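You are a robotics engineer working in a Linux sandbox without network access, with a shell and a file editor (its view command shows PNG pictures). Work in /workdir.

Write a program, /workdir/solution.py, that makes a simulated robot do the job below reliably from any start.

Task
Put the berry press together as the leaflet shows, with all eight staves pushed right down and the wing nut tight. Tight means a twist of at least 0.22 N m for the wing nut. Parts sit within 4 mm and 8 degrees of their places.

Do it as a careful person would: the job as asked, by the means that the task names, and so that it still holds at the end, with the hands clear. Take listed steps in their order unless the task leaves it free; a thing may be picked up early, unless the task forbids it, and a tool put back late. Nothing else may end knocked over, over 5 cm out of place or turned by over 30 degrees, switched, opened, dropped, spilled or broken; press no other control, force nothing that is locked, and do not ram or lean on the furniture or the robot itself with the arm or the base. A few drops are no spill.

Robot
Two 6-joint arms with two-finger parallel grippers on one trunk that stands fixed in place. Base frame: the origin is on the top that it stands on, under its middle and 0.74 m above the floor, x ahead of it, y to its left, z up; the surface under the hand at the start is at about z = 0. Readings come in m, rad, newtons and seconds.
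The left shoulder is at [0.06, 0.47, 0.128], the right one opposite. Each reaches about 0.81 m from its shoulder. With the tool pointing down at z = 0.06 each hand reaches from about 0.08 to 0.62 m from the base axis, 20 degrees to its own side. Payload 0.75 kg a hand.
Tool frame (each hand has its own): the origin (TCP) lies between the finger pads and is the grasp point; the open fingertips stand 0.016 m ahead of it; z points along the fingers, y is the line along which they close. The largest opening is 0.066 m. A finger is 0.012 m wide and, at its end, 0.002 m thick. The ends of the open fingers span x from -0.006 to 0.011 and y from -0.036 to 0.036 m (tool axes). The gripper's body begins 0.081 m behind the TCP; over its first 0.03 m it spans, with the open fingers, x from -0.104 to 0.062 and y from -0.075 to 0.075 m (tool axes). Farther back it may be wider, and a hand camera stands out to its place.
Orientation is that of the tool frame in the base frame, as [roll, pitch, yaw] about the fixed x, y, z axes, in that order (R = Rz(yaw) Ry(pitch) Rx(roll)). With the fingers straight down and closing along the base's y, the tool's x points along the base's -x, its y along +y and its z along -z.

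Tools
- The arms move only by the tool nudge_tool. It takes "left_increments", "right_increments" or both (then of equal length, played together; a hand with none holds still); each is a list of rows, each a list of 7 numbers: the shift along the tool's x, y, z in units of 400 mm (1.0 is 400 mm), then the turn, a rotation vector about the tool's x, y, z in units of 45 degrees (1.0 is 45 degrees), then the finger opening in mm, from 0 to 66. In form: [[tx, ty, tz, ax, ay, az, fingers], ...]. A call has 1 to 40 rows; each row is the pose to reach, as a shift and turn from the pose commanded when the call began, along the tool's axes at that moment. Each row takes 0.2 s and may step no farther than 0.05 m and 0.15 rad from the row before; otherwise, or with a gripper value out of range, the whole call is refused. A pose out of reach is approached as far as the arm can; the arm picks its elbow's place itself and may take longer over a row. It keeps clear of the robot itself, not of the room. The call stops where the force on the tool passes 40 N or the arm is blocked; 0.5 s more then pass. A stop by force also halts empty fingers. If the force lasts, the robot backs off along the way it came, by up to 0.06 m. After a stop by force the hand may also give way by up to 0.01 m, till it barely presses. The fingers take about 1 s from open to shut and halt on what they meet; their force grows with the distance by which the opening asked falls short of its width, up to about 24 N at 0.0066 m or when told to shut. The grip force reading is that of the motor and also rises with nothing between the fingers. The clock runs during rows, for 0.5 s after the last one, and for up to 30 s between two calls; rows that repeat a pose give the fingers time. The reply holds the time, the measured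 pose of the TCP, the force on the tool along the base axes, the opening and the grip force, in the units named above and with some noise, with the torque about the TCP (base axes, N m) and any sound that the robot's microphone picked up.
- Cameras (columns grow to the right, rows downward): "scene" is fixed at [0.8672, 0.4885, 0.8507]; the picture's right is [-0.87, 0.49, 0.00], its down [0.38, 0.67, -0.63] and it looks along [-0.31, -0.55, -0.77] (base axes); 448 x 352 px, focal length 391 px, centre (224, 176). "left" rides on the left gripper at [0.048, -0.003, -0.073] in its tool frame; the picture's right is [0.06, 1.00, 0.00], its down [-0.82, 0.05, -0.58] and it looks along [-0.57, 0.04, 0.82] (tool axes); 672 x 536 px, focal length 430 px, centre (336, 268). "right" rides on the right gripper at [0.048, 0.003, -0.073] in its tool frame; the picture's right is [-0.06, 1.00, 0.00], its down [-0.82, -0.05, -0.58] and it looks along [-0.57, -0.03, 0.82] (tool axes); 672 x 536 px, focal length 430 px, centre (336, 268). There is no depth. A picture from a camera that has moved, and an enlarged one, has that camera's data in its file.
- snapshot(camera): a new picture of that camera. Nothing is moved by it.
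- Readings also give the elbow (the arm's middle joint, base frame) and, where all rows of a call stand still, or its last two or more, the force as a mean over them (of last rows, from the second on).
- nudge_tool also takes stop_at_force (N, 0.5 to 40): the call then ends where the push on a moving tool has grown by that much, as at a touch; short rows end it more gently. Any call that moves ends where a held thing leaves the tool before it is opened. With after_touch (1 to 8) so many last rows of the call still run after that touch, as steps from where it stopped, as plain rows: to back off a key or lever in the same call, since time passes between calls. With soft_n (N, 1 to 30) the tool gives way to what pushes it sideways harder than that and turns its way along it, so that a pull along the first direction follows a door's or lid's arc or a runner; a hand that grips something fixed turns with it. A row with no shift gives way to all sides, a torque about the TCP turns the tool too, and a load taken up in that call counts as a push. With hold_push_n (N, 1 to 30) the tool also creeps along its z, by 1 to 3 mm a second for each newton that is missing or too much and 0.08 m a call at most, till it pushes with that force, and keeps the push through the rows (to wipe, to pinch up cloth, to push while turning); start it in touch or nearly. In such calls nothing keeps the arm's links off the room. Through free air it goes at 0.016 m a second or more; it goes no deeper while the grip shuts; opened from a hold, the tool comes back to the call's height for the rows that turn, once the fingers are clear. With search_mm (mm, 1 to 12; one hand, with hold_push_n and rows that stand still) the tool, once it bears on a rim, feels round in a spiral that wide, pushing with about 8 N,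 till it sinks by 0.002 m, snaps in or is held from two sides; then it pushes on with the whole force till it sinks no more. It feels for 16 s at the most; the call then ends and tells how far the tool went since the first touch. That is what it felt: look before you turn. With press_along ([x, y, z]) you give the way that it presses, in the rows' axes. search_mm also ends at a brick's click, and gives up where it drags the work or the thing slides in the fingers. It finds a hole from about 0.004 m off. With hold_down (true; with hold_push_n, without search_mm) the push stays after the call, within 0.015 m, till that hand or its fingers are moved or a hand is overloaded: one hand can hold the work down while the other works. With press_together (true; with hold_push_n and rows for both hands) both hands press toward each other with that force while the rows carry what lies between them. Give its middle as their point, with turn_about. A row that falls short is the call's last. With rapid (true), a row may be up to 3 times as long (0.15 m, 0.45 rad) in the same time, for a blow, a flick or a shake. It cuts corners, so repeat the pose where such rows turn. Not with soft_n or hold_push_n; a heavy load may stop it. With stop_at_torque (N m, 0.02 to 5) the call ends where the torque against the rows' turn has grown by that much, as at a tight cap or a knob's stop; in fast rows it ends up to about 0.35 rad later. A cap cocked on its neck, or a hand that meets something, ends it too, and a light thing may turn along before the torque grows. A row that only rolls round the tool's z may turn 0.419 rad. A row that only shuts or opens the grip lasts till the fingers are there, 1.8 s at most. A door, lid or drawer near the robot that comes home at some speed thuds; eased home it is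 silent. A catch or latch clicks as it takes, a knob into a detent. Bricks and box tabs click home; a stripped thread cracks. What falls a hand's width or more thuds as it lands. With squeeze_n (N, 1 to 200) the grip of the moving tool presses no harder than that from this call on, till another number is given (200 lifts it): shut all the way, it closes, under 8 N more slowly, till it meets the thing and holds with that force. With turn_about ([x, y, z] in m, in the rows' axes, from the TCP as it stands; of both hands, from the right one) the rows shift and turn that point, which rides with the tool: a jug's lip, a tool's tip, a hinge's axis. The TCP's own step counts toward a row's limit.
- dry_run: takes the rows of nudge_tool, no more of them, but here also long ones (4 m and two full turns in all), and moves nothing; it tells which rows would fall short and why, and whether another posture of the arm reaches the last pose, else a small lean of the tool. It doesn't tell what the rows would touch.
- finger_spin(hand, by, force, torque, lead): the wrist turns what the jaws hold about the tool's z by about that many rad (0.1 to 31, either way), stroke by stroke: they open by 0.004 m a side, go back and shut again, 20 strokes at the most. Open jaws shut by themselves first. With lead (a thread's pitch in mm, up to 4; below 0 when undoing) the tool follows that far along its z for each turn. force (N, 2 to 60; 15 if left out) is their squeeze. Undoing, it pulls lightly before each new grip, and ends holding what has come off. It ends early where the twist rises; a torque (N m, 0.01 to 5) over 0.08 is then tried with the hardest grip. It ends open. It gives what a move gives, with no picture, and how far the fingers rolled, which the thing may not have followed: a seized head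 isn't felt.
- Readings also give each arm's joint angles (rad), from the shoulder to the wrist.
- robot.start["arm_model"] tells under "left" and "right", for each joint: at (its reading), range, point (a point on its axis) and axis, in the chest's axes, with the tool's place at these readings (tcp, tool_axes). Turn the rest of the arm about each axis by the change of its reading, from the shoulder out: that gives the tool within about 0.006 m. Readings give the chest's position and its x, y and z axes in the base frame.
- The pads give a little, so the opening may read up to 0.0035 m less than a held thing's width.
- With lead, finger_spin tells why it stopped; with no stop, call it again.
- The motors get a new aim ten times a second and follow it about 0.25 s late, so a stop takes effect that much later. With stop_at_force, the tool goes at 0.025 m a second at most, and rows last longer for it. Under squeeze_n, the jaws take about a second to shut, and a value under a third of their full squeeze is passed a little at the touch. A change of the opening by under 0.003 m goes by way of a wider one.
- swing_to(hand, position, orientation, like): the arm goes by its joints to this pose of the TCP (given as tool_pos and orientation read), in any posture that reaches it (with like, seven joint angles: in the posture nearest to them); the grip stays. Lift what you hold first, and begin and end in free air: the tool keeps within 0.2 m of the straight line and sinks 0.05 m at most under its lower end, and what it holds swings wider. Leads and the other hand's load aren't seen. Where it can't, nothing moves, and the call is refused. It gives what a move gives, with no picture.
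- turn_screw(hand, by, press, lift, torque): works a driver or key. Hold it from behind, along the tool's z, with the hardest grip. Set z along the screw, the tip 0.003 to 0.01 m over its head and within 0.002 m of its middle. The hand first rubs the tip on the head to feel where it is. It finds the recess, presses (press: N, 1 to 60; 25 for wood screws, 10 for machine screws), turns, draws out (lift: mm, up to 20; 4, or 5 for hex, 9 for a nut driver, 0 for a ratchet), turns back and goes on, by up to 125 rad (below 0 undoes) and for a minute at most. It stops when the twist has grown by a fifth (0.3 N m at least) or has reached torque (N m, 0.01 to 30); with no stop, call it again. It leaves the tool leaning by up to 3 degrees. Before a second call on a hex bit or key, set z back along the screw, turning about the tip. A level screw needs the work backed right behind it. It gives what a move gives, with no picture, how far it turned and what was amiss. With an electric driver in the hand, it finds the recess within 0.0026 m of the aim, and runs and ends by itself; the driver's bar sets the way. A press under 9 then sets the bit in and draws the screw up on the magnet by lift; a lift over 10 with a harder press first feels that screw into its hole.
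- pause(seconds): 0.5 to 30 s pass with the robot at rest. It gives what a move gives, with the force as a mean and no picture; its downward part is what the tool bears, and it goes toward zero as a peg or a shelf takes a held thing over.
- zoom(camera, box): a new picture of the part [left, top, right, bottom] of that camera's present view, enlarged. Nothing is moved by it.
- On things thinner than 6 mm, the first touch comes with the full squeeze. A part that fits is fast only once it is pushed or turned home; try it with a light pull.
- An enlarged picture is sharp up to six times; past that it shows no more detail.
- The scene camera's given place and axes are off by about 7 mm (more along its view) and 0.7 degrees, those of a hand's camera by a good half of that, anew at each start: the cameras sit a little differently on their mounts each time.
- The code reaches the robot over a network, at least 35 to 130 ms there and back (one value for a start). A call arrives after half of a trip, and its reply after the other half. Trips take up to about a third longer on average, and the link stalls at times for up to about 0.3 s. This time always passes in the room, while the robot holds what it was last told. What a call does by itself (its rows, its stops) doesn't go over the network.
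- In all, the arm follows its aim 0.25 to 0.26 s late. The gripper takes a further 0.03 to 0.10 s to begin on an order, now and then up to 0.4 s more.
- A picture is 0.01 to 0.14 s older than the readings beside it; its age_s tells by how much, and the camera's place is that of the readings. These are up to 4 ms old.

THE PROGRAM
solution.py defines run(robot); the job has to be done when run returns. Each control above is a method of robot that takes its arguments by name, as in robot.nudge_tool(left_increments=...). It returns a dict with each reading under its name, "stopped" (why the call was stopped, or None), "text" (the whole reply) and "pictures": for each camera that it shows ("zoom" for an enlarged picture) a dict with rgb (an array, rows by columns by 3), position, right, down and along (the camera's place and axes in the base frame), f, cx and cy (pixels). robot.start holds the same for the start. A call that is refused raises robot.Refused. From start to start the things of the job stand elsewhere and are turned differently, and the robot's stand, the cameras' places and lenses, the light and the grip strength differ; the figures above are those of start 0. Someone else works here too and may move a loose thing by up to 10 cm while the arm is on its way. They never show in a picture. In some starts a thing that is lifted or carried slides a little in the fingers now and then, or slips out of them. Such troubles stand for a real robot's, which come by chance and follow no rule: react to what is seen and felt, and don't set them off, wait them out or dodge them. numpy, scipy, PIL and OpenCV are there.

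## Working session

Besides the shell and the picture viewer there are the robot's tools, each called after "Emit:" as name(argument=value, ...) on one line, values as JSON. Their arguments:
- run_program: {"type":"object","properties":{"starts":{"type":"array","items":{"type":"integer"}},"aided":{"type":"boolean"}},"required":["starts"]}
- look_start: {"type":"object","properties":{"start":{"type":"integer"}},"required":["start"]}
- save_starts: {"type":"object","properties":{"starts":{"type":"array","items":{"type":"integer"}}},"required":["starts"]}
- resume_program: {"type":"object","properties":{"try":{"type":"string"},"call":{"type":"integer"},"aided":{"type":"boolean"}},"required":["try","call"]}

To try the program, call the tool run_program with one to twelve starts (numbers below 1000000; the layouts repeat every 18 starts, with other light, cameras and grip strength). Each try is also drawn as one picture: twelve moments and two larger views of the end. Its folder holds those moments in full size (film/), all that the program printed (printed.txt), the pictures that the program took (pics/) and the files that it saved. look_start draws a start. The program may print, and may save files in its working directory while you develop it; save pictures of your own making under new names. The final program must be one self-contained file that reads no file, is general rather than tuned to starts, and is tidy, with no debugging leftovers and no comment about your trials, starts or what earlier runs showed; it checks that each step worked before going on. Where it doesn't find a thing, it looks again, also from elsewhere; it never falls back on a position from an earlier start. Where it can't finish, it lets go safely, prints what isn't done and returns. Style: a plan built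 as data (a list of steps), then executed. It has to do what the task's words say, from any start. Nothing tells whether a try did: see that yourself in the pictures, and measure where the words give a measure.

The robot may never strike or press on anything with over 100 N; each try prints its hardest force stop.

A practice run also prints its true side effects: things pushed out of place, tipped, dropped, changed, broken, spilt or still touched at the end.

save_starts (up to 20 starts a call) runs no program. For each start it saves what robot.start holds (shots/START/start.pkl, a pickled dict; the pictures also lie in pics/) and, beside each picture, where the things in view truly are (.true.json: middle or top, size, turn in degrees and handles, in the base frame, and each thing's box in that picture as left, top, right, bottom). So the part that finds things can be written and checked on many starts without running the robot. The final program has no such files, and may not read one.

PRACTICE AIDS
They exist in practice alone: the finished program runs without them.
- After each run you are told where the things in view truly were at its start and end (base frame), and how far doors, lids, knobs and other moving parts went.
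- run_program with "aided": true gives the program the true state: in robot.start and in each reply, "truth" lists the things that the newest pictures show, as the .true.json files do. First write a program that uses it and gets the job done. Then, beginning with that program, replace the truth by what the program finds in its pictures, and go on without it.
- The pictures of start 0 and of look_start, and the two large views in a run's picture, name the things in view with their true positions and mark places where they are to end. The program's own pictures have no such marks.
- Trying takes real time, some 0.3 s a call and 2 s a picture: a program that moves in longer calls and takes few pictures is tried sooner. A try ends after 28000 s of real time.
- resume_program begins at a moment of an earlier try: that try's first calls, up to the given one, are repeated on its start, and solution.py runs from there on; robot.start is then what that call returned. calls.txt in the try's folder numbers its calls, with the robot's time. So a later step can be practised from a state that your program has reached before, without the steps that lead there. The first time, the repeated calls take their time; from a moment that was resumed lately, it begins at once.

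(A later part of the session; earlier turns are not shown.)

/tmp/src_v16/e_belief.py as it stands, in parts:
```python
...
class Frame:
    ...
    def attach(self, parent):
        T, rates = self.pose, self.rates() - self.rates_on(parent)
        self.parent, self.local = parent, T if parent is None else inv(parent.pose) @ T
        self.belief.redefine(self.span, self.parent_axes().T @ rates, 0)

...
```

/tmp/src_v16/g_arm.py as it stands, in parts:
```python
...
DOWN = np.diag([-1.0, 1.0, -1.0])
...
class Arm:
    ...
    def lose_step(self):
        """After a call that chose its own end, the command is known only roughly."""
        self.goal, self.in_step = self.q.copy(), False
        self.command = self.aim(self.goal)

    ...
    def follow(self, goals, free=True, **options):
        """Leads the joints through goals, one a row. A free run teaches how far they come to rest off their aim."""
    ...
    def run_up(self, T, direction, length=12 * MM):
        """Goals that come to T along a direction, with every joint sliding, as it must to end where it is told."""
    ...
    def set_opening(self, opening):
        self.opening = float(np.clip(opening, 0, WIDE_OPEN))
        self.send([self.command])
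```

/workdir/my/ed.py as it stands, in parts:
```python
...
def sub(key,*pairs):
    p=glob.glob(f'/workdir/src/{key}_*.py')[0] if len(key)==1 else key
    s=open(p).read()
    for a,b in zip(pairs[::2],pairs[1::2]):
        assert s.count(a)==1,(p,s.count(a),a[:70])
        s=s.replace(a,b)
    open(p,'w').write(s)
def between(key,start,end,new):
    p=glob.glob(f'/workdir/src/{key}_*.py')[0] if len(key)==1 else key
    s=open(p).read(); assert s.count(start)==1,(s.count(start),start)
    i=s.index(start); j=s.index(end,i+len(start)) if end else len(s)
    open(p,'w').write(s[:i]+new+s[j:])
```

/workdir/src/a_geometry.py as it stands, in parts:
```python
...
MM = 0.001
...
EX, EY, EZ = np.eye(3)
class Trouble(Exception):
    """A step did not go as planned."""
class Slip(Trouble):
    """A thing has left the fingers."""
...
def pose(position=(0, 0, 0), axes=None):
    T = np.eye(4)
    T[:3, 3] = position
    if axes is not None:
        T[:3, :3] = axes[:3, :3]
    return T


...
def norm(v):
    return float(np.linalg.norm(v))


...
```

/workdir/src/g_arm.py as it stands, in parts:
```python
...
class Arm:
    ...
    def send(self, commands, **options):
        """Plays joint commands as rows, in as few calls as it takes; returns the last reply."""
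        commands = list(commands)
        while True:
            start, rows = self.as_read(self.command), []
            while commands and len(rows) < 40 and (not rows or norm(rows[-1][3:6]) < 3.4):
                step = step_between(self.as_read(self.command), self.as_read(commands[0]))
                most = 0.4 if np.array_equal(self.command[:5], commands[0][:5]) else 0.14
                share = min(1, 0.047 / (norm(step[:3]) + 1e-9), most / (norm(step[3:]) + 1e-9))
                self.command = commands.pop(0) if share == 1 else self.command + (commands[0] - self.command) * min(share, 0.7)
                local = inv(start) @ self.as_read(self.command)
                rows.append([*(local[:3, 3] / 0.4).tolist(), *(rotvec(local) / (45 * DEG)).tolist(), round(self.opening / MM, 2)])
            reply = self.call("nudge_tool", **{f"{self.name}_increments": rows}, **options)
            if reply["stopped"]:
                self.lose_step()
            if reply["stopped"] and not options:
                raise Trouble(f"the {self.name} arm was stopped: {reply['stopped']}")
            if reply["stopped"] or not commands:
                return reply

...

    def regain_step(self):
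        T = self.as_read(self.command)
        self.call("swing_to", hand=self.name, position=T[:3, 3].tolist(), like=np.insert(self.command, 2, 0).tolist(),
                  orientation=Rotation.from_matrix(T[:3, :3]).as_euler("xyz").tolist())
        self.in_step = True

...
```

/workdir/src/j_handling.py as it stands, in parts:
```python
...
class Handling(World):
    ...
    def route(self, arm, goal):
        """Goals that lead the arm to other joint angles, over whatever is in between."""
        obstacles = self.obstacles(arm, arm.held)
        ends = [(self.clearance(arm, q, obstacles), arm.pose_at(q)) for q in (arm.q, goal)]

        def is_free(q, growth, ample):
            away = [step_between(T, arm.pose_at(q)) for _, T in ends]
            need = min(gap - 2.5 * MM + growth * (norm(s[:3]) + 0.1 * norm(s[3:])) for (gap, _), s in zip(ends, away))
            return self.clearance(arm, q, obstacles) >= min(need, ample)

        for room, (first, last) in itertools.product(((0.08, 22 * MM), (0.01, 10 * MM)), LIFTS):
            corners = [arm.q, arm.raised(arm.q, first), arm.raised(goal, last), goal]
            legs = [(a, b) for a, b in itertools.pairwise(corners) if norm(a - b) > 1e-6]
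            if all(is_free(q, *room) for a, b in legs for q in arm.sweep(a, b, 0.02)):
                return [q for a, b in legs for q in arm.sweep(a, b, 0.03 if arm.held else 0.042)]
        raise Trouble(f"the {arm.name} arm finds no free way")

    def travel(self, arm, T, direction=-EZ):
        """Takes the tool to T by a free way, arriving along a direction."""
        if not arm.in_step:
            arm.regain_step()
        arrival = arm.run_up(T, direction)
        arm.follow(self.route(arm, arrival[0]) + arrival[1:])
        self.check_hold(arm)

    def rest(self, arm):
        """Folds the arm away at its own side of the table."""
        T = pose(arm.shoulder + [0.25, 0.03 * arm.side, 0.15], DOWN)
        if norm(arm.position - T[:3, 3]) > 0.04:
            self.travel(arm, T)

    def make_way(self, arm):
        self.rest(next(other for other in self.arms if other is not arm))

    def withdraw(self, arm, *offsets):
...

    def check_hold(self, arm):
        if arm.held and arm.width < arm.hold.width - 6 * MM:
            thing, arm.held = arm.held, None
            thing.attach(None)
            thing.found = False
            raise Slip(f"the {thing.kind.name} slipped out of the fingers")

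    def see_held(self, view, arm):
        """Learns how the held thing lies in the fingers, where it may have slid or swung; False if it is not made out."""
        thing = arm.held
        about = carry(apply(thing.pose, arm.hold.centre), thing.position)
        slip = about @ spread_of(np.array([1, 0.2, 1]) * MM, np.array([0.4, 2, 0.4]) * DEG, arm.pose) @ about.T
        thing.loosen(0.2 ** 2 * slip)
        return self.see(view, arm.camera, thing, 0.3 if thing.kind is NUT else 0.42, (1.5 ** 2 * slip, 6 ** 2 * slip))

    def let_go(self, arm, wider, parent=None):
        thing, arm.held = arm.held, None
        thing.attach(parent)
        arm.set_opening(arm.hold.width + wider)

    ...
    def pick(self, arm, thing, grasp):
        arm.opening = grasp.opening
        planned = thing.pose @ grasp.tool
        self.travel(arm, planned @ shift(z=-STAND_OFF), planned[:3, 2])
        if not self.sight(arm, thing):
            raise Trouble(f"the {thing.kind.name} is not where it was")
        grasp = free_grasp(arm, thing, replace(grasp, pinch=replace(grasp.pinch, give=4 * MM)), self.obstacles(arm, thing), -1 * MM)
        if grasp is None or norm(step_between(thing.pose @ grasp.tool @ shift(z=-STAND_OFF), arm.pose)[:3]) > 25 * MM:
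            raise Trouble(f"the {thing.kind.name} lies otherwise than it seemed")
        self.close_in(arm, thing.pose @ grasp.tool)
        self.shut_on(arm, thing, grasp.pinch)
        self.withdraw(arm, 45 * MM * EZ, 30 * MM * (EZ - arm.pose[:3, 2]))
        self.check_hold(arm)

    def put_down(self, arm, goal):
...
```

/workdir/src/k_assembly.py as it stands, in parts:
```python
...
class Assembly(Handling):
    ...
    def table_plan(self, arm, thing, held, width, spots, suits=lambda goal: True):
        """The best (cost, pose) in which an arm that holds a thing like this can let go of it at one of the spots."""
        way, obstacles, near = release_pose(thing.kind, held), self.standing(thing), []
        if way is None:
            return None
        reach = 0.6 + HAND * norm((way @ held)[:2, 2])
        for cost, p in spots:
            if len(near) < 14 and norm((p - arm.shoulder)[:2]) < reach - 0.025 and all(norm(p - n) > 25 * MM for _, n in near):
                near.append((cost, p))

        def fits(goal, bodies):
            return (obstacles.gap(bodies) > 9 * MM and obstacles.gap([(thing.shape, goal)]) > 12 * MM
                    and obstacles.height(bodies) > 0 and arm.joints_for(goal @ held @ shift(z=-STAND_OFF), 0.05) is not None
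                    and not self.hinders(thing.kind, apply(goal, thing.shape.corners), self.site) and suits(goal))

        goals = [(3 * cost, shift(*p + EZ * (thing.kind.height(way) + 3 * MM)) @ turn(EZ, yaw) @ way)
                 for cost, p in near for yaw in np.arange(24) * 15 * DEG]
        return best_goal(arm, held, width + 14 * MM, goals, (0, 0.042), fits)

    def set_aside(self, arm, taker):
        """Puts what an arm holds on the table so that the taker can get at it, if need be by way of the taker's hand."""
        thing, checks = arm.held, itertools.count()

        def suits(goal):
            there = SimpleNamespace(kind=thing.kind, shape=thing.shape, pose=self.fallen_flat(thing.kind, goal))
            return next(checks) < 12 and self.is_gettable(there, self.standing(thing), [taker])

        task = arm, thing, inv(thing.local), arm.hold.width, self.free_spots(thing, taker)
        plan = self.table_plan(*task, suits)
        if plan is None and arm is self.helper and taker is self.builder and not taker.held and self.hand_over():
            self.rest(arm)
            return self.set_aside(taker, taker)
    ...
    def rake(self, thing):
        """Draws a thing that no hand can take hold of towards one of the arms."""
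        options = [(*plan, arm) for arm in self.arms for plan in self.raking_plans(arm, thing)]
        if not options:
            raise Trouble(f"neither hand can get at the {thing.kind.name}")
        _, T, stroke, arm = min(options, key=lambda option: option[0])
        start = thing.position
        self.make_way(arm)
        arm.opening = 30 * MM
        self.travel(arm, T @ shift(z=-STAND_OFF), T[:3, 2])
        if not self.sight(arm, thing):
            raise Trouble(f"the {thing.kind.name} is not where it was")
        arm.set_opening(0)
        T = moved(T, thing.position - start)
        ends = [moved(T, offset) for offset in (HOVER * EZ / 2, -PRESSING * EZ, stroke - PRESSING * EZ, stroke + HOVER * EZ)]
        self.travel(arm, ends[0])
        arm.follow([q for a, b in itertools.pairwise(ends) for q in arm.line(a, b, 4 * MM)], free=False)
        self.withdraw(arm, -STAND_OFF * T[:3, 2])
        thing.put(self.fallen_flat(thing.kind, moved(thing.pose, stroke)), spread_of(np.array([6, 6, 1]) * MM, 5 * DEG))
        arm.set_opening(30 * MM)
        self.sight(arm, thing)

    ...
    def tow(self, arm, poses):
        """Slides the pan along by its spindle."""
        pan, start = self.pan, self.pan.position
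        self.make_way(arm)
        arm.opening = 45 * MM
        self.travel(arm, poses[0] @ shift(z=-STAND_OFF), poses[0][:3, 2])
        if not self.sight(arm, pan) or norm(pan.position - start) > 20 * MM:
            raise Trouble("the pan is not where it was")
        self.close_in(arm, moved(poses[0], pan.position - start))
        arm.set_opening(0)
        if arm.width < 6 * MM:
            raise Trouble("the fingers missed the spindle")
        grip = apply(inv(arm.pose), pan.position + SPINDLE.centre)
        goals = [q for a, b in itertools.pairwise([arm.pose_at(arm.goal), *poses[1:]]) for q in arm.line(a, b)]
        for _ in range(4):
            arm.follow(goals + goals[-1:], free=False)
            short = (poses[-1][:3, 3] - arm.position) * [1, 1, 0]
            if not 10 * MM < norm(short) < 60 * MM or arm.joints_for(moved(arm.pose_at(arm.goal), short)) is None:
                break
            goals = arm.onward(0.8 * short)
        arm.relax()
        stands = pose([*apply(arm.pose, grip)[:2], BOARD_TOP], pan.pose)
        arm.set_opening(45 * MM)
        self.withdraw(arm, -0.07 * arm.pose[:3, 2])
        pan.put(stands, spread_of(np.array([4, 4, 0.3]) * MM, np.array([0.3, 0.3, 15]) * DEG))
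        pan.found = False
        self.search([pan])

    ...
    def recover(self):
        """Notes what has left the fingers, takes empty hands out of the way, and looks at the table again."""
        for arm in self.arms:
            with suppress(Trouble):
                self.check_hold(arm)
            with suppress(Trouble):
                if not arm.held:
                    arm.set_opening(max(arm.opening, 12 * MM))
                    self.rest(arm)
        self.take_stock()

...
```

```bash
cd /workdir && sed -n 392,425p src/k_*.py; cat my/tail.py; cat my/ed.py; cat my/lg.sh; grep -n "class Slip" -B4 -A4 src/*.py
```

```text
    def hand_over(self):
        """The helper holds out what it has, and the builder takes it; False if the two hands cannot meet on it."""
        giver, taker, thing = self.helper, self.builder, self.helper.held
        plan = self.meeting_plan(thing, inv(thing.local), giver.hold.width)
        if plan is None:
            return False
        T, taken, spot = plan
        self.meeting = T[:3, 3]
        self.travel(giver, T @ inv(thing.local))
        self.make_out(self.look(giver, landmarks=0), giver)
        taker.opening = spot.width + 18 * MM
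        self.travel(taker, thing.pose @ taken @ shift(z=-STAND_OFF), (thing.pose @ taken)[:3, 2])
        if not self.see(taker.snapshot(), taker.camera, thing, 0.42, [spread_of(2 * MM, 4 * DEG)]):
            self.withdraw(taker, -STAND_OFF * taker.pose[:3, 2])
            raise Trouble(f"the {taker.name} hand does not see the {thing.kind.name} that is held out")
        self.close_in(taker, thing.pose @ taken)
        self.shut_on(taker, thing, spot)
        giver.held = None
        giver.set_opening(giver.hold.width + 18 * MM)
        self.withdraw(giver, -0.06 * giver.pose[:3, 2])
        self.see_held(taker.snapshot(), taker)
        return True

    def fetch_stave(self):
        """The helper picks a stave up and holds it out, and the builder takes it by its end."""
        giver = self.helper
        if not giver.held:
            if not any(t.found for t in self.loose(STAVE)):
                self.search(self.loose(STAVE)[:1])
            stave = min((t for t in self.loose(STAVE) if t.found), key=lambda t: norm(t.position - giver.shoulder))
            grasps = free_grasps(giver, stave, self.standing(stave), lambda g: g.held[2, 0] * g.pinch.centre[2] < 0)
            grasp = next((g for g in itertools.islice(grasps, 6) if self.meeting_plan(stave, g.held, g.pinch.width)), None)
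            if grasp is None:


# ======== development harness (not part of the final program)
import copyreg, json, os, pickle, sys, time, traceback, types
np.set_printoptions(precision=2, suppress=True, linewidth=200)
_G = globals()
_S = dict(calls=0, n=0, log=None, robot=None, t=0, truth=None, step='')
def _L(*a): print('[%d %.0f]' % (_S['calls'], _S['t']), *a, file=_S['log'], flush=True)
class _Robot:
    def __init__(s, r): s.r, s.start, s.Refused = r, r.start, r.Refused
    def __getattr__(s, name):
        def f(**k):
            r = getattr(s.r, name)(**k); _S['calls'] += 1; _S['t'] = r.get('t', _S['t'])
            if r.get('truth') and r.get('pictures'): _S['truth'] = r['truth']
            opts = {a: b for a, b in k.items() if 'increments' not in a and name != 'swing_to'}
            if r.get('stopped') or (opts and name not in ('zoom', 'snapshot')): _L(name, opts, '|', r.get('stopped'), '|', [l for l in r['text'].split('\n') if not l.startswith(('left_', 'right_', 'chest', 't:'))])
            elif 'sound' in r.get('text', '') or 'heard' in r.get('text', ''): _L('SOUND', [l for l in r['text'].split('\n') if 'sound' in l or 'heard' in l])
            return r
        return f
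class _P(pickle.Pickler):
    def persistent_id(s, o):
        if isinstance(o, _Robot): return ('robot',)
        if isinstance(o, (Kind, Shape)):
            for n, v in _G.items():
                if v is o: return ('g', n)
                if isinstance(v, Kind) and v.shape is o: return ('shape', n)
        if isinstance(o, type) and _G.get(o.__name__) is o: return ('g', o.__name__)
class _U(pickle.Unpickler):
    def persistent_load(s, p): return _S['robot'] if p[0] == 'robot' else _G[p[1]] if p[0] == 'g' else _G[p[1]].shape
def _name(w, f):
    return f.kind.name.split()[-1] if isinstance(f, Thing) else 'board' if f is w.board else f.name if isinstance(f, Arm) else 'cam'
_match = World.match
def _shape_name(s):
    for n, v in _G.items():
        if v is s or (isinstance(v, Kind) and v.shape is s): return n
    return 'F%d' % (1 if s is FINGERS[1] else -1)
def _mat(w, view, camera, frame, bodies, others, *a, **k):
    m = _match(w, view, camera, frame, bodies, others, *a, **k); _S['n'] += 1
    if not hasattr(view, 'id'):
        view.id = _S['n']; cv2.imwrite('view%d.jpg' % view.id, np.ascontiguousarray(view.rgb[..., ::-1]), [1, 96, cv2.IMWRITE_JPEG_SAMPLING_FACTOR, cv2.IMWRITE_JPEG_SAMPLING_FACTOR_444])
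    cam = 'scene' if camera is w.scene else camera.parent.name; m.n = _S['n']
    near = [b for b in others if b[0] is LEAFLET or norm(b[1][:3, 3] - frame.position) < 0.45]
    with open('sees.pkl', 'ab') as f: pickle.dump((m.n, view.id, view.f, view.centre, view.camera, [(_shape_name(s), T) for s, T in bodies], [(_shape_name(s), T) for s, T in near], frame.position, m.before, m.step, m.score), f)
    _S['log'].write('[%d %.0f]   see#%d %s>%s%s %.2f n%d %s %s sd %s\n' % (_S['calls'], _S['t'], m.n, cam[0], _name(w, frame), '+%d' % (len(bodies) - 1) if len(bodies) > 1 else '', m.score, m.count, (m.step[:3] / MM).round(1), (m.step[3:] / DEG).round(1), (np.sqrt(np.diag(m.before))[:3] / MM).round(1)))
    return m
World.match = _mat
_learn = World.learn
def _lea(w, camera, frame, m):
    if m.n != _S['n']: _L('    took #%d' % m.n)
    return _learn(w, camera, frame, m)
World.learn = _lea
_follow = Arm.follow
def _fol(a, goals, *x, **k):
    r = _follow(a, goals, *x, **k)
    e = step_between(a.pose_at(goals[-1]), a.pose)
    _L('  %s %d rows at' % (a.name[0], len(goals)), (a.position / MM).round(0), 'err', (e[:3] / MM).round(1), '%.1f°' % (norm(e[3:]) / DEG), 'dq', ((a.q - goals[-1]) * 1e3).round(0), 'w%.1f' % (a.width / MM))
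    return r
Arm.follow = _fol
_call = Arm.call
def _cal(a, *x, **k):
    r = _call(a, *x, **k)
    with open('wrench.txt', 'a') as f: print(a.side, int(a.in_step), *a.q, *a.command, *a.wrench, file=f)
    return r
Arm.call = _cal
def _trace(cls, names):
    for n in names:
        def wrapper(f, n):
            def g(s, *a, **k):
                _L(n, *[x.name if isinstance(x, Arm) else x.kind.name if hasattr(x, 'kind') else '' for x in a])
                return f(s, *a, **k)
            return g
        if hasattr(cls, n): setattr(cls, n, wrapper(getattr(cls, n), n))
_trace(Assembly, 'pick put_down relay search inspect shut_on let_go line_up take_back is_seated fetch_stave hand_over recover tow grip_nut rake'.split())
def _after(name, say):
    f = getattr(Assembly, name)
    def g(s, *a, **k):
        r = f(s, *a, **k); _L(*say(s, r, *a)); return r
    setattr(Assembly, name, g)
_after('misfit', lambda s, r, seat: ('SEAT', seat.kind.name, 'beside %.1f above %.1f tilt %.1f turned %.1f' % (r[0] / MM, r[1] / MM, r[2] / DEG, r[3] / DEG)))
_after('twist', lambda s, r, a, *x: ('TWIST %.2f' % a, 'q5 %.3f lag %.3f' % (s.builder.q[5], s.builder.command[5] - s.builder.q[5]), s.builder.wrench, 'z %.1f' % (s.builder.position[2] / MM)))
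_after('start_thread', lambda s, r, seat: ('THREAD', r, 'rise %.1f' % (s.rise_of(seat, s.builder.held) / MM)))
_after('release_nut', lambda s, r, seat: ('NUT rise %.1f twist %.2f' % (s.rise_of(seat, seat.thing) / MM, seat.twist),))
_after('peer', lambda s, r, a: ('PEERED', r))
def run(robot):
    _S['robot'] = rb = _Robot(robot); _S['log'] = open('log.txt', 'w'); t0 = time.time()
    conf = json.load(open('/workdir/my/conf.json')); plan = make_plan(); first = 0
    if robot.start['t'] > 0.5:
        job, first, seats, _S['calls'] = _U(open(conf['resume'], 'rb')).load()
        for s, old in zip(plan, seats):
            if s.arguments: s.arguments[0].__dict__.update({k: v for k, v in old[0].__dict__.items() if k in ('thing', 'twist', 'hold')})
    else: job = Assembly(rb)
    _G['_job'] = job
    def save(k, tag=''): _P(open('ck%d%s.pkl' % (k, tag), 'wb')).dump((job, k, [s.arguments for s in plan], _S['calls']))
    _print = print
    def pr(*a, **k):
        if 'file' not in k: _L('PRINT', *a)
        _print(*a, **k)
    _G['print'] = pr
    try:
        for k in range(first, min(len(plan), conf.get('until', 99))):
            if k in conf.get('skip', []): continue
            _S['step'] = k
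            if 'exec' in conf: exec(open(conf['exec']).read(), _G, dict(job=job, plan=plan, k=k))
            _L('==== step', k, plan[k].name); save(k); _S['save'] = lambda tag, k=k: (save(k, tag), _L('saved', k, tag))
            if not carry_out(job, plan[k]): print('GAVE UP at', plan[k].name); save(k, 'x'); carry_out(job, plan[-1], 2); break
        else: _L('==== end'); save(k + 1)
    except BaseException: print(traceback.format_exc()[-900:])
    for a in job.arms: _L(a.name, 'offsets', a.errors[:6] / DEG, a.errors[6:9] / MM, a.errors[9:11] / DEG, 'mount', step_between(a.mount, a.camera.local)[:3] / MM, 'trim', a.trim.ravel() * 1e3)
    print('calls', _S['calls'], 'sim %.0f s real %.0f s cpu %.0f s' % (_S['t'], time.time() - t0, time.process_time()))
import glob
def sub(key,*pairs):
    p=glob.glob(f'/workdir/src/{key}_*.py')[0] if len(key)==1 else key
    s=open(p).read()
    for a,b in zip(pairs[::2],pairs[1::2]):
        assert s.count(a)==1,(p,s.count(a),a[:70])
        s=s.replace(a,b)
    open(p,'w').write(s)
def between(key,start,end,new):
    p=glob.glob(f'/workdir/src/{key}_*.py')[0] if len(key)==1 else key
    s=open(p).read(); assert s.count(start)==1,(s.count(start),start)
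    i=s.index(start); j=s.index(end,i+len(start)) if end else len(s)
    open(p,'w').write(s[:i]+new+s[j:])
#!/bin/bash
# lg.sh RUN FROMSTEP [grep -v pattern]
awk "/==== step $2 /{p=1} p" /workdir/runs/$1/log.txt | grep -v "took\|n0 \|${3:-ZZZ}" | sed 's/ dq \[[^]]*\]//; s/ sd \[[^]]*\]//; s/  */ /g; s/^\[[0-9]* [0-9]*\]//; s/\[ /[/g; s/ \]/]/g' | cut -c1-${W:-170}
src/a_geometry.py-20-class Trouble(Exception):
src/a_geometry.py-21-    """A step did not go as planned."""
src/a_geometry.py-22-
src/a_geometry.py-23-
src/a_geometry.py:24:class Slip(Trouble):
src/a_geometry.py-25-    """A thing has left the fingers."""
src/a_geometry.py-26-
src/a_geometry.py-27-
src/a_geometry.py-28-# ---------------------------------------------------------------- poses (4 x 4 matrices)
```

```bash
cd /workdir && W=170 my/lg.sh 018_start28 16 | cut -c1-200 | head -70; grep -n "left the\|leaves\|slip" runs/018_start*/printed.txt | cut -c1-220 | head -20
```

```text
 ==== step 16 fit the wing nut
 search 
 search 
 relay wing nut right
 r 24 rows at [309. -500. 281.] err [-0.6 0.1 2.5] 0.5° w40.7
 pick left wing nut 
 l 20 rows at [571. 201. 91.] err [0.9 -0.7 3.3] 0.1° w43.8
 see#326 l>nut 0.73 n199 [-0.3 -1.4 -0.2] [0.1 -0.7 -1.4]
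 l 9 rows at [568. 202. 34.] err [-1.2 1.2 0.8] 0.2° w42.9
 shut_on left wing nut 
 l 5 rows at [570. 200. 75.] err [0.3 -1.3 -2.6] 0.3° w25.3
 hand_over
 put_down left 
 l 18 rows at [338. 0. 55.] err [-0.8 1.4 -6.7] 0.3° w25.3
 see#328 l>nut 0.53 n228 [-0.6 -1. 0.4] [-0.4 -0.5 2.4]
 see#329 l>nut 0.51 n227 [-0.5 -1.1 0.4] [-0.2 -0.3 0.]
 l 6 rows at [340. -0. 34.] err [-0.1 -0.3 1.2] 0.3° w25.2
 let_go left 
 l 6 rows at [341. 1. 86.] err [1. 0.9 -1.6] 0.3° w40.2
 see#330 l>pan 0.00 n21 [0.1 -0. -0.] [0. -0. 0.]
 see#331 l>nut 0.62 n199 [2. 0.4 -0.2] [0.1 -0.3 0.2]
 search 
 relay wing nut right
 pick left wing nut 
 l 32 rows at [339. -4. 87.] err [0.7 0.1 -0.5] 0.4° w43.9
 see#332 l>nut 0.59 n251 [-0.4 3. 0.2] [-0.1 0.2 -2.]
 l 9 rows at [341. 4. 35.] err [-1.3 -1.2 1.6] 0.5° w43.9
 l 5 rows at [342. 4. 35.] err [-0.3 -0.8 1.7] 0.2° w44.2
 shut_on left wing nut 
 l 5 rows at [341. 5. 76.] err [-1.2 0.7 -2.4] 0.3° w25.3
 hand_over
 put_down left 
 l 24 rows at [340. -42. 58.] err [-0.5 1.1 -4.9] 0.5° w25.3
 see#333 l>pan 0.43 n102 [0.5 -0.1 1.4] [-0.1 -0. 0.1]
 see#334 l>nut 0.45 n240 [0.4 -0.6 0.1] [0.1 -0.3 2.2]
 see#335 l>nut 0.45 n240 [0.4 -0.6 0.1] [-0. -0.4 2.2]
 l 6 rows at [341. -42. 35.] err [0.3 0.4 1.5] 0.1° w25.2
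 let_go left 
 l 6 rows at [337. -36. 89.] err [-0.1 -0.1 1.3] 0.3° w39.8
 see#336 l>cage+8 0.59 n302 [0.6 -0.4 0.3] [0. 0. 0.]
 see#337 l>pan 0.59 n178 [0.2 0.1 1.1] [0.1 -0. 0.]
 see#338 l>nut 0.67 n219 [0.4 1.1 -0.5] [0.2 -0.2 3.2]
 search 
 relay wing nut right
 pick left wing nut 
 l 10 rows at [330. -22. 84.] err [0.3 1.3 -1.1] 0.5° w43.7
 see#339 l>cage+8 0.56 n639 [0.6 -0. 0.7] [-0.1 0. 0.]
 see#340 l>pan 0.43 n141 [0.1 -0.1 0.7] [0.1 -0. 0.]
 see#341 l>nut 0.71 n225 [0.9 -1.1 -0.2] [0.1 -0. 2.2]
 l 9 rows at [341. -42. 36.] err [-0.5 0.2 1.6] 0.2° w43.7
 shut_on left wing nut 
 l 5 rows at [342. -41. 78.] err [-0.1 0.7 -1.2] 0.4° w25.2
 hand_over
 l 14 rows at [456. -76. 168.] err [-0.3 -0.3 -3.6] 0.5° w25.2
 see#342 l>nut 0.54 n216 [-0.1 -0.2 0.5] [-0. 0.1 0.4]
 see#343 l>nut 0.54 n216 [-0.1 -0.2 0.5] [-0. 0.1 0.4]
 r 21 rows at [458. -143. 219.] err [-0.3 -0.4 -0.5] 0.6° w24.7
 see#344 r>nut 0.65 n179 [-2. 2.1 0.2] [-0. -0.2 -0.]
 see#345 r>nut 0.65 n179 [-1.9 2.4 -0.2] [0. -0.5 0.1]
 r 9 rows at [461. -107. 178.] err [0.6 -1.3 -0.1] 0.1° w24.7
 shut_on right wing nut 
 l 6 rows at [439. -40. 219.] err [-0.3 -0.8 3.3] 0.5° w44.3
 see#346 r>nut 0.69 n218 [-0.4 1.7 0.9] [-0.3 -0. 0.6]
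 see#347 r>nut 0.67 n214 [-0.4 1.7 1.] [0.3 0.3 0.9]
 l 25 rows at [309. 500. 285.] err [-0.8 0.2 6.6] 1.4° w44.3
 put_down right 
 r 33 rows at [439. -434. 70.] err [0.9 -0.9 -0.5] 0.2° w7.2
 see#348 r>nut 0.63 n218 [-0.1 -0.1 -0.1] [0.3 0.3 0.1]
 see#349 r>nut 0.64 n217 [-0.1 -0. -0.2] [0.4 0.5 0.2]
 r 6 rows at [439. -433. 43.] err [0.7 -0.4 1.2] 0.3° w7.2
runs/018_start19/printed.txt:1:fit stave 4: the stave slipped out of the fingers
runs/018_start28/printed.txt:2:fit the wing nut: the right arm was stopped: stopped in row 3 (right hand): the held thing left the tool; the commanded pose is now the measured one
runs/018_start30/printed.txt:1:fit the wing nut: the right arm was stopped: stopped in row 3 (right hand): the held thing left the tool; the commanded pose is now the measured one
```

```bash
cd /workdir && W=190 my/lg.sh 018_start28 16 'see#' | sed -n 52,110p; echo ......; W=190 my/lg.sh 018_start18 16 'see#' | tail -n +8 | head -50
```

```text
 r 14 rows at [416. -418. 87.] err [-0.3 1.9 -1.] 0.3° w44.3
 r 9 rows at [415. -419. 32.] err [-1.1 0.5 -1.] 0.2° w44.3
 shut_on right wing nut 
 r 5 rows at [414. -420. 76.] err [-1.6 0.2 -2.2] 0.7° w24.9
 put_down right 
 r 10 rows at [458. -416. 60.] err [0.2 0.1 0.1] 0.4° w24.9
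 r 6 rows at [458. -416. 32.] err [-0.2 0.9 1.2] 0.5° w24.9
 let_go right 
 r 6 rows at [456. -415. 84.] err [-1.7 1.5 -1.5] 0.3° w40.2
 PRINT fit the wing nut: the wing nut cannot be fitted as it is held
 recover
 r 15 rows at [310. -500. 279.] err [-0.2 0.3 0.9] 0.5° w40.2
 search 
 search 
 pick right wing nut 
 r 14 rows at [458. -416. 88.] err [-0.2 -0.3 0.3] 0.1° w43.9
 r 9 rows at [458. -416. 33.] err [0.1 0.3 0.4] 0.2° w43.9
 shut_on right wing nut 
 r 5 rows at [457. -415. 74.] err [-1.6 1.1 -4.4] 1.0° w25.2
 r 42 rows at [392. -228. 214.] err [-0.5 1.2 -3.] 0.6° w25.2
 line_up wing nut 
 r 10 rows at [393. -230. 209.] err [0.5 -0.8 -0.8] 0.3° w25.2
 r 10 rows at [392. -230. 212.] err [-0.5 -0.3 1.3] 0.1° w25.2
 r 7 rows at [393. -229. 200.] err [0.9 -0.1 5.8] 0.7° w25.2
 nudge_tool {'stop_at_torque': 0.25} | None | ["right joints allow a turn about the tool's z of: [2.967, -2.967]"]
 nudge_tool {'stop_at_torque': 0.25} | None | ["right joints allow a turn about the tool's z of: [0.349, -5.585]"]
 nudge_tool {'stop_at_torque': 0.25} | None | ["right joints allow a turn about the tool's z of: [0.175, -5.76]"]
 r 46 rows at [394. -230. 198.] err [0.8 -0.1 3.8] 0.8° w25.2
 TWIST 5.59 q5 2.788 lag 0.011 [-2.7 -2.9 9.4 0.06 -0.19 0.09] z 197.8
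 r 5 rows at [389. -230. 205.] err [-3.5 -0.1 -4.4] 0.6° w23.5
 THREAD False rise 16.1
 nudge_tool {} | stopped in row 3 (right hand): the held thing left the tool; the commanded pose is now the measured one | ["right joints allow a turn about the tool's z of: [0.175, -5.76]",
 PRINT fit the wing nut: the right arm was stopped: stopped in row 3 (right hand): the held thing left the tool; the commanded pose is now the measured one
 recover
 r 24 rows at [309. -499. 280.] err [-0.8 0.7 1.8] 0.5° w12.0
 search 
 inspect right 
 r 14 rows at [320. -285. 410.] err [-0.1 -0.3 -0.4] 0.2° w12.0
 r 14 rows at [310. -498. 280.] err [0.4 1.8 1.7] 0.3° w12.0
 inspect left 
 l 17 rows at [384. 219. 214.] err [1.2 -1. -2.] 0.1° w44.3
 inspect left 
 l 11 rows at [496. 261. 208.] err [-0. -0.6 -0.9] 0.5° w44.3
 l 17 rows at [309. 499. 279.] err [-1.4 -0.6 1.2] 0.9° w44.3
 inspect right 
 r 12 rows at [405. -372. 216.] err [1.7 -1.7 -1.4] 0.3° w12.0
 inspect right 
 r 12 rows at [546. -374. 217.] err [0.2 0.1 -0.2] 0.1° w12.0
 inspect right 
 r 16 rows at [321. -139. 196.] err [-0.5 -0.1 -1.1] 0.2° w12.0
 inspect right 
 r 11 rows at [419. -177. 237.] err [-0.7 -1.6 -0.3] 0.1° w12.0
 inspect right 
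 r 14 rows at [320. -284. 410.] err [-0. 0.7 -0.] 0.4° w12.0
 r 14 rows at [310. -501. 279.] err [-0.4 -0.5 1.3] 0.2° w12.0
 inspect left 
 l 17 rows at [383. 220. 214.] err [0.1 -0. -2.6] 0.6° w44.3
 inspect left 
 l 11 rows at [497. 262. 207.] err [0.6 0.6 -1.4] 0.4° w44.3
......
 l 9 rows at [646. 191. 35.] err [-1. 0.5 1.] 0.5° w44.2
 shut_on left wing nut 
 l 5 rows at [646. 192. 73.] err [-0.9 1.7 -5.8] 0.7° w25.1
 put_down left 
 l 20 rows at [383. -31. 57.] err [-0.2 4.5 -6.4] 1.2° w25.1
 l 6 rows at [385. -38. 36.] err [1.3 -2.3 1.7] 0.2° w25.1
 let_go left 
 l 6 rows at [373. -15. 77.] err [-0.2 0.8 -7.2] 0.9° w40.3
 search 
 l 25 rows at [312. 501. 280.] err [2.2 0.5 2.] 0.7° w40.3
 pick right wing nut 
 r 28 rows at [383. -37. 83.] err [-0.5 0.8 -4.9] 0.4° w43.8
 r 9 rows at [383. -37. 33.] err [-0.6 0.3 0.3] 0.4° w43.8
 shut_on right wing nut 
 r 5 rows at [382. -36. 74.] err [-0.8 0.5 -4.] 0.6° w24.9
 r 23 rows at [462. -238. 212.] err [0.6 -0.7 -4.3] 0.3° w24.9
 line_up wing nut 
 r 10 rows at [463. -238. 208.] err [0.1 -0.2 -0.8] 0.4° w24.9
 r 6 rows at [462. -237. 201.] err [-1. 0.8 6.7] 0.6° w24.9
 nudge_tool {'stop_at_torque': 0.25} | None | ["right joints allow a turn about the tool's z of: [2.967, -2.967]"]
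 nudge_tool {'stop_at_torque': 0.25} | None | ["right joints allow a turn about the tool's z of: [0.349, -5.585]"]
 nudge_tool {'stop_at_torque': 0.25} | None | ["right joints allow a turn about the tool's z of: [0.175, -5.76]"]
 r 46 rows at [462. -239. 197.] err [-1.7 -0. 2.3] 0.3° w24.9
 TWIST 5.60 q5 2.793 lag 0.007 [2.7 2.1 -6.3 0.04 -0.16 0.08] z 196.8
 r 5 rows at [462. -239. 197.] err [-1.6 0.1 -11.6] 1.1° w24.9
 THREAD True rise 9.3
 let_go right pan
 r 5 rows at [461. -239. 243.] err [-0.8 -0.3 1.2] 0.5° w39.9
 is_seated wing nut
 SEAT wing nut beside 0.6 above 8.8 tilt 0.5 turned 53.3
 ==== step 17 tighten the wing nut
 grip_nut wing nut
 r 12 rows at [463. -238. 244.] err [0.9 0.4 1.6] 0.3° w39.9
 r 8 rows at [463. -235. 201.] err [-1. 0.8 0.9] 0.4° w39.9
 shut_on right wing nut 
 r 3 rows at [464. -235. 200.] err [-0.3 0.8 2.] 0.6° w23.6
 nudge_tool {'stop_at_torque': 0.2} | None | ["right joints allow a turn about the tool's z of: [1.047, -4.887]"]
 nudge_tool {'stop_at_torque': 0.2} | None | ["right joints allow a turn about the tool's z of: [0.175, -5.76]"]
 r 30 rows at [461. -239. 199.] err [-0.5 0.9 1.1] 0.9° w23.6
 TWIST 3.54 q5 2.790 lag 0.008 [4.6 2.2 -0.6 0.01 -0.27 0.05] z 199.4
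 let_go right 
 r 5 rows at [460. -239. 241.] err [-2. 0.8 1.2] 0.7° w39.4
 NUT rise 8.8 twist 0.00
 grip_nut wing nut
 r 18 rows at [461. -239. 242.] err [-0.8 1. 1.7] 0.4° w39.4
 r 8 rows at [464. -235. 202.] err [0.9 2.8 1.4] 0.4° w39.4
 r 5 rows at [460. -237. 200.] err [-2.4 0.8 -0.2] 0.4° w39.4
 shut_on right wing nut 
 r 3 rows at [461. -238. 200.] err [-2.1 -0.2 1.8] 0.3° w23.4
 nudge_tool {'stop_at_torque': 0.2} | None | ["right joints allow a turn about the tool's z of: [2.967, -2.967]"]
```

```bash
cd /workdir && python3 - <<'E'
import sys; sys.path.insert(0,'my')
from ed import *
# slips are noticed with every reply
sub('g','''            if reply["stopped"]:
                self.lose_step()
            if reply["stopped"] and not options:''','''            if reply["stopped"]:
                self.lose_step()
            if self.held and (self.width < self.hold.width - 6 * MM or "left the tool" in (reply["stopped"] or "")):
                self.lose_hold()
            if reply["stopped"] and not options:''',
'''    def regain_step(self):''','''    def lose_hold(self):
        thing, self.held = self.held, None
        thing.attach(None)
        thing.found = thing.fitted
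        raise Slip(f"the {thing.kind.name} slipped out of the fingers")

    def regain_step(self):''')
between('j','    def check_hold(self, arm):','    def see_held(','')
sub('j','''        raise Trouble(f"the {arm.name} arm finds no free way")

    def travel(self, arm, T, direction=-EZ):
        """Takes the tool to T by a free way, arriving along a direction."""
        if not arm.in_step:
            arm.regain_step()
        arrival = arm.run_up(T, direction)
        arm.follow(self.route(arm, arrival[0]) + arrival[1:])
        self.check_hold(arm)

    def rest(self, arm):
        """Folds the arm away at its own side of the table."""
        T = pose(arm.shoulder + [0.25, 0.03 * arm.side, 0.15], DOWN)
        if norm(arm.position - T[:3, 3]) > 0.04:
            self.travel(arm, T)

    def make_way(self, arm):
        self.rest(next(other for other in self.arms if other is not arm))
''','''        return None

    def other(self, arm):
        return self.arms[arm is self.arms[0]]

    def travel(self, arm, T, direction=-EZ, insist=True):
        """Takes the tool to T by a free way, arriving along a direction; the other hand, if empty, may have to give way."""
        if not arm.in_step:
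            arm.regain_step()
        arrival = arm.run_up(T, direction)
        way = self.route(arm, arrival[0])
        if way is None and insist and not self.other(arm).held:
            self.rest(self.other(arm), insist=False)
            way = self.route(arm, arrival[0])
        if way is None:
            raise Trouble(f"the {arm.name} arm finds no free way")
        arm.follow(way + arrival[1:])

    def rest(self, arm, insist=True):
        """Folds the arm away at its own side of the table."""
        T = pose(arm.shoulder + [0.25, 0.03 * arm.side, 0.15], DOWN)
        if norm(arm.position - T[:3, 3]) > 0.04:
            self.travel(arm, T, insist=insist)

    def make_way(self, arm):
        self.rest(self.other(arm))
''','''"""Goals that lead the arm to other joint angles, over whatever is in between."""''','''"""Goals that lead the arm to other joint angles, over whatever is in between; None if there is no way."""''',
'''30 * MM * (EZ - arm.pose[:3, 2]))
        self.check_hold(arm)
''','''30 * MM * (EZ - arm.pose[:3, 2]))
''','''free=False)
        self.check_hold(arm)
        self.let_go(arm, 14 * MM)''','''free=False)
        self.let_go(arm, 14 * MM)''')
sub('k','''        arm.follow(goals + goals[-1:], free=False)
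        self.check_hold(arm)

    def rise_of''','''        arm.follow(goals + goals[-1:], free=False)

    def rise_of''','''            with suppress(Trouble):
                self.check_hold(arm)
            with suppress(Trouble):
                if not arm.held:
''','''            with suppress(Trouble):
                arm.set_opening(arm.opening)
            with suppress(Trouble):
                if not arm.held:
''')
E
grep -n "check_hold" src/*.py my/*.py | head; cat src/i_*.py | sed -n 1,171p | grep -n "def \|^[A-Z_]* =" ; grep -n "STAVE" src/c_parts.py; ls shots | tr '\n' ' '; ls my
```

```text
src/k_assembly.py:554:            self.check_hold(arm)
my/e21.py:18:            self.check_hold(arm)
my/e21.py:117:                self.check_hold(arm)
my/e26.py:9:                self.check_hold(arm)
my/e26.py:14:                self.check_hold(arm)
my/e6.py:96:        self.check_hold(arm)
5:STAND_OFF = 55 * MM
6:STEEPEST = 57 * DEG
7:TIP_HEIGHT = 1.8 * MM
21:    def directions(self):
27:def pinch(centre, across, width, depth, give, **more):
31:RADII = np.c_[circle(1), np.zeros(24)]
32:PITCHES = (np.array([0, 7.5, 15, 22.5, 30, 34, 38, 45, 52, 56, 60, 67.5, 75, 82.5]) + np.c_[0:360:90].astype(float)).ravel() * DEG
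33:SKEWS = tuple(np.array([0, 14, -14, 28, -28]) * DEG)
34:PINCHES = {
44:STAVE_ENDS = {end: pinch(end * 33 * EZ, EX, 11, 7, 0) for end in (-1, 1)}
45:NUT_WINGS = [pinch((x, 0, 9), EY, 6.5, 5, 0) for x in (-21, 21)]
46:NUT_BODY = pinch((0, 0, 3.5), EY, 26, 7, 0, pad=2 * MM)
47:SPINDLE = pinch(104 * EZ, EY, 11.8, 10, 0)
48:TOPPLES = {BLOCK: 45 * DEG, COLLAR: 45 * DEG, STAVE: 45 * DEG, PLATE: 25 * DEG, TUBE: 8 * DEG, NUT: 10 * DEG}
60:def tool_at(spot, z, y):
66:def slant(kind, held):
71:def release_pose(kind, held):
82:def reachable_grasps(arm, thing):
105:def free_grasp(arm, thing, grasp, obstacles, room):
123:def free_grasps(arm, thing, obstacles, suits, most=120):
135:def ways_to_take(kind, held, width):
144:    def sweep(T, shut):
157:def best_goal(arm, held, opening, goals, rises, fits):
188:STAVE = Kind("stave", stave_shape(), 2, True, [X_UP, Y_UP], ((-0.25, 0.02, -0.14), (0.7, 0.13, 0.16)), (20 * DEG,))
0 1 10 11 12 13 14 15 16 17 18 19 2 25 3 36 4 43 5 6 7 8 9 __pycache__
a.png
b.png
b1.png
build.sh
cad.py
cal.pkl
cams.pkl
ck.py
conf.json
dev.py
dg.py
e1.py
e2.py
e20.py
e21.py
e22.py
e23.py
e24.py
e25.py
e26.py
e3.py
e4.py
e5.py
e6.py
ed.py
ent.py
kin.py
lay.py
leaf.png
lg.sh
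m1.txt
m2.txt
mock.py
mont.py
scenes0.png
scenes1.png
slips.py
sv.py
t1.py
t10.py
t11.py
t12.py
t13.py
t14.py
t15.py
t16.py
t17.py
t18.py
t19.py
t2.py
t20.py
t21.py
t3.py
t4.py
t5.py
t6.py
t7.py
t8.py
t9.py
tail.py
top.py
vis.py
```

```bash
cd /workdir && cat src/d_vision.py | sed -n 95,237p; W=150 my/lg.sh 018_start27 0 | sed -n 1,50p
```

```text
        nx, ny = normals[:, 0, None, None], normals[:, 1, None, None]
        size = np.sqrt(((gx * nx + gy * ny) ** 2).mean(2))
        slant = np.sqrt(((gx * ny - gy * nx) ** 2).mean(2))
        left, mid, right = size[:, :-2], size[:, 1:-1], size[:, 2:]
        peak = (mid >= left) & (mid > right) & (slant[:, 1:-1] < 0.6 * mid)
        strength = peak * mid ** 2 / (mid ** 2 + EDGE_CONTRAST ** 2)
        best = np.argmax(strength * np.exp(-0.5 * (steps[1:-1] / (0.6 * reach)) ** 2), 1)
        rows = np.arange(len(best))
        a, b, c = left[rows, best], mid[rows, best], right[rows, best]
        fine = np.clip(0.5 * (a - c) / np.minimum(a - 2 * b + c, -1e-9), -1, 1)
        return steps[1:-1][best] + 0.5 * fine, strength[rows, best]


def unhidden(points, eye, others):
    """Which points none of the other bodies [(shape, pose)] hides from the eye."""
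    keep = np.ones(len(points), bool)
    rays = unit(points - eye)
    for shape, T in others:
        middle = apply(T, shape.middle) - eye
        near = keep & (middle @ middle - (rays @ middle) ** 2 < shape.radius ** 2)
        if near.any():
            back = inv(T)
            keep[near] = ~shape.hides(apply(back, points[near]), apply(back, eye))
    return keep


def visible_edges(view, shape, T, others=(), most=700, clipped=True):
    """Edge points of a shape at T that the view shows, a few pixels apart: positions, pixels, normals and rates."""
    chosen = np.flatnonzero(shape.facing(apply(inv(T), view.eye)))
    chosen = chosen[(apply(T, shape.points[chosen]) - view.eye) @ view.camera[:3, 2] > 0.02]
    points = apply(T, shape.points[chosen])
    rates = view.pixel_rates(points)
    along = np.einsum("nij,nj->ni", rates, shape.strides[chosen] @ T[:3, :3].T)
    shares = np.minimum(1, np.linalg.norm(along, axis=1) / 2.2)
    if clipped:
        shares *= view.shows(view.project(points))
    keep = shape.lots[chosen] < shares * min(1, most / (shares.sum() + 1))
    keep[keep] = unhidden(points[keep], view.eye, [(shape, T), *others])
    return points[keep], view.project(points[keep]), unit(along[keep, ::-1] * [-1, 1]), rates[keep]


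def direction_bins(normals):
    return np.round(np.arctan2(normals[:, 1], normals[:, 0]) / np.pi * BINS).astype(int) % BINS


def gather(view, bodies, step, origin, others):
    """Visible edge points of bodies that make a step about origin: pixels, normals and rates by the step."""
    motion = pose(origin + step[:3], rot(step[3:])) @ pose(-origin)
    placed = [(shape, motion @ T) for shape, T in bodies]
    found = [visible_edges(view, shape, T, [*others, *placed[:k], *placed[k + 1:]])
             for k, (shape, T) in enumerate(placed)]
    points, pixels, normals, rates = (np.concatenate(part) for part in zip(*found))
    return pixels, normals, np.concatenate([rates, np.cross((points - origin - step[:3])[:, None], rates)], 2)


def search(view, pixels, normals, rates, count=2500):
    """A random search, from coarse to fine, for steps that lay edge points on the picture's edges.

    The rates are by a step of unit spread, and so are the steps that it returns.
    """
    random = np.random.default_rng(1)
    keep = random.permutation(len(pixels))[:260]
    pixels, bins, rates = pixels[keep].astype(np.float32) + 0.5, direction_bins(normals[keep]), rates[keep]
    stiffness = np.einsum("nia,nib->ab", rates, rates) / len(rates)
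    flat = rates.reshape(-1, 6).T.astype(np.float32)

    def merit(tries, blur):
        u, v = (pixels + (tries.astype(np.float32) @ flat).reshape(len(tries), -1, 2)).transpose(2, 0, 1)
        u, v = np.clip(u, 0, view.width - 1).astype(np.int32), np.clip(v, 0, view.height - 1).astype(np.int32)
        return view.edge_maps(blur)[bins, v, u].mean(1) / (255 if blur > 1 else 128) - 0.004 * (tries ** 2).sum(1)

    def distinct(tries, merits, apart, most):
        kept = []
        for k in np.argsort(-merits)[:300]:
            gaps = tries[kept] - tries[k]
            if np.all(np.einsum("na,ab,nb->n", gaps, stiffness, gaps) > apart ** 2):
                kept.append(k)
                if len(kept) == most:
                    break
        return tries[kept]

    width = np.sqrt(np.trace(stiffness))
    blurs = [b for b in (12, 6, 3, 1) if b <= max(3, width / 2)]
    tries = np.vstack([np.zeros(6), random.normal(size=(int(min(count, 60 * width ** 1.5)), 6))])
    for blur, most in zip(blurs, (24, 16, 10, 6)[-len(blurs):]):
        jitter = np.linalg.cholesky(np.linalg.inv(np.eye(6) * 2 + stiffness / (0.6 * blur + 0.5) ** 2))
        tries = distinct(tries, merit(tries, blur), blur, most)
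        for scale in (1.5, 1.0, 0.6):
            more = tries[:, None] + random.normal(size=(len(tries), 50, 6)) @ jitter.T * scale
            more[:, 0] = tries
            merits = merit(more.reshape(-1, 6), blur).reshape(len(tries), -1)
            tries = more[np.arange(len(tries)), merits.argmax(1)]
    return distinct(tries, merit(tries, 1), 1.5, 3 if width > 4 else 1)


@dataclass
class Fit:
    step: np.ndarray          # what the bodies have to move by
    spread: np.ndarray        # the covariance of that step
    score: float = 0.0        # how well their edges then lie on the picture's, from 0 to 1
    count: int = 0            # how many edge points are in view
    before: np.ndarray = None  # the covariance within which it was sought


def score_of(normals, strengths, gaps):
    """The share of edge points that lie on edges of the picture, with the worst direction counting half."""
    hits = strengths * np.exp(-0.5 * (gaps / 1.2) ** 2)
    every = normals.T @ normals + 2 * np.eye(2)
    matched = normals.T @ (normals * hits[:, None]) + 2 * hits.mean() * np.eye(2)
    return float(hits.mean() + np.linalg.eigvals(np.linalg.solve(every, matched)).real.min()) / 2


def polish(view, bodies, origin, spread, step, others):
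    """Least squares on the distances between the bodies' edges and the picture's."""
    prior = np.linalg.inv(spread)
    for reach in (4, 3, 2, 2):
        pixels, normals, rates = gather(view, bodies, step, origin, others)
        if len(pixels) < 12:
            return Fit(step, spread)
        gaps, strengths = view.edges_across(pixels, normals, reach)
        rows = np.einsum("ni,nia->na", normals, rates)
        change = np.zeros(6)
        for _ in range(4):
            left = gaps - rows @ change
            weights = strengths / (1 + (left / (0.35 * reach)) ** 2) ** 2 * min(0.5, 60 / len(gaps))
            information = rows.T @ (rows * weights[:, None])
            change = np.linalg.solve(information + prior, rows.T @ (weights * gaps) - prior @ step)
        step = np.concatenate([step[:3] + change[:3], rotvec(rot(change[3:]) @ rot(step[3:]))])
    return Fit(step, np.linalg.inv(information + prior), score_of(normals, strengths, left), len(gaps))


def fit(view, bodies, origin, spread, others=()):
    """Moves bodies [(shape, pose)] as one, within the spread of a step about origin, to match the view."""
    root = np.linalg.cholesky(spread)
    pixels, normals, rates = gather(view, bodies, np.zeros(6), origin, others)
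    if len(pixels) < 12:
        return Fit(np.zeros(6), spread)
    rates = rates @ root
    near = view.part(pixels, 25 + 3 * np.sqrt((rates ** 2).sum(2).max()))
    steps = search(near, pixels + near.centre - view.centre, normals, rates) @ root.T
    fits = [polish(near, bodies, origin, spread, step, others) for step in steps]
    most = max(f.count for f in fits) + 1
    return max(fits, key=lambda f: f.score * (f.count / most) ** 0.3 - 0.003 * f.step @ np.linalg.solve(spread, f.step))
 ==== step 0 find the parts
 see#1 s>board 0.79 n348 [-0.8 0.2 3.8] [0.5 -0.1 -0.1]
 l 15 rows at [310. 500. 277.] err [-0.3 0.5 -1.1] 0.3° w65.8
 r 22 rows at [309. -499. 280.] err [-1.1 1. 1.6] 0.6° w66.3
 see#2 s>pan 0.69 n591 [-0.5 0.4 -0.4] [0.1 0. -0.1]
 see#3 s>cage 0.69 n553 [-4.6 1. -3.3] [0. 0.2 0.1]
 see#4 s>block 0.88 n258 [2.2 -2.2 3.] [-0.1 -0.4 -0.3]
 see#5 s>block 0.79 n190 [-0.6 0. -0.5] [0. 0.1 0.]
 see#6 s>tube 0.83 n169 [-0.7 0.3 -0.9] [-0. -0. -0.1]
 see#7 s>stave 0.75 n171 [-2.7 3.2 -2.8] [0.6 0.2 0.3]
 see#8 s>plate 0.81 n391 [5.3 -3.5 7.6] [-0.8 -0.7 0.1]
 see#9 s>collar 0.83 n135 [3.2 -2.4 3.7] [-0. 0.1 -0.2]
 see#10 s>stave 0.72 n161 [1.7 -1.9 1.6] [-0.1 0. 0.]
 see#11 s>nut 0.76 n156 [-0.4 0.7 -0.5] [0.2 0. -0.1]
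 see#12 s>stave 0.70 n166 [0.8 -0.8 0.7] [-0.1 0.2 0.4]
 see#13 s>stave 0.70 n167 [-3.1 2.7 -2.7] [0.2 0.2 0.3]
 see#14 s>stave 0.67 n165 [-6.2 4.3 -3.9] [0.5 -2.3 -2.4]
 inspect left 
 l 15 rows at [433. 274. 217.] err [0.3 -0.4 0.8] 0.2° w65.8
 see#15 l>left+1 0.81 n177 [-3. 1.1 5.3] [-0.2 0.3 -0.]
 see#16 l>stave+6 0.75 n1205 [1.6 -8.6 -7.5] [0.9 -1.7 4.7]
 see#17 l>stave 0.80 n253 [-1. 0. 0.9] [-0.2 0.1 0.1]
 see#18 l>stave 0.91 n141 [-0.3 -0.4 0.7] [0.2 -0.1 0.1]
 see#19 l>stave 0.87 n229 [0.2 0.7 0.8] [-0.2 0.1 0.1]
 see#20 l>stave 0.75 n236 [0.4 -0.4 0.4] [-0.1 -0.1 -0.]
 see#21 l>nut 0.81 n186 [0.7 -0.3 -1.7] [-0. 0.2 -0.1]
 see#22 l>stave 0.81 n225 [-0.2 0.2 0.7] [-0.5 0.5 -0.1]
 see#23 l>stave 0.79 n194 [0.4 0.1 -2.] [-0.4 -0.3 0.2]
 l 16 rows at [309. 500. 279.] err [-1.1 0.1 0.9] 0.4° w65.8
 inspect right 
 r 19 rows at [427. -152. 215.] err [1.5 0.6 -2.5] 0.2° w66.3
 see#24 r>right+1 0.74 n184 [1.2 -0. 0.4] [0.4 0.1 0.2]
 see#25 r>pan+8 0.70 n1018 [-4.4 -3.2 -2.5] [-0. 2.2 2.1]
 see#26 r>pan 0.69 n457 [0.6 0.2 0.9] [0.2 0. -0.]
 see#27 r>collar 0.86 n106 [-0.1 0.7 -1.7] [-0.1 0.3 0.2]
 see#29 r>plate 0.74 n157 [-0.3 0.3 0.8] [-0.1 -0.2 0.1]
 see#30 r>block 0.79 n122 [0.8 -0.3 -0.4] [0. -0.5 -0.6]
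 r 19 rows at [310. -498. 277.] err [-0.4 1.5 -0.8] 0.3° w66.3
 search 
 inspect left 
 l 15 rows at [418. 299. 216.] err [0.4 0.8 -1.] 0.4° w65.8
 see#31 l>stave 0.85 n195 [0.1 -0.5 0.5] [-0. 0. -0.1]
 see#32 l>stave 0.85 n254 [0. 0.2 0.3] [0. 0. 0.]
 see#33 l>stave 0.77 n183 [-1.8 0.7 -0.3] [-0. -0. -1.7]
 inspect left 
 l 11 rows at [527. 324. 207.] err [0.2 -2.1 -1.6] 0.3° w65.8
 see#34 l>stave 0.84 n153 [0.4 -1.4 1.5] [-0.2 0. 0.1]
 see#35 l>nut 0.80 n210 [0.5 -0.3 -0.6] [0. -0. -0.1]
 see#36 l>stave 0.88 n192 [0. 0.1 -0.] [-0.1 -0. 0.]
 l 16 rows at [309. 501. 279.] err [-0.9 0.6 0.6] 0.5° w65.8
```

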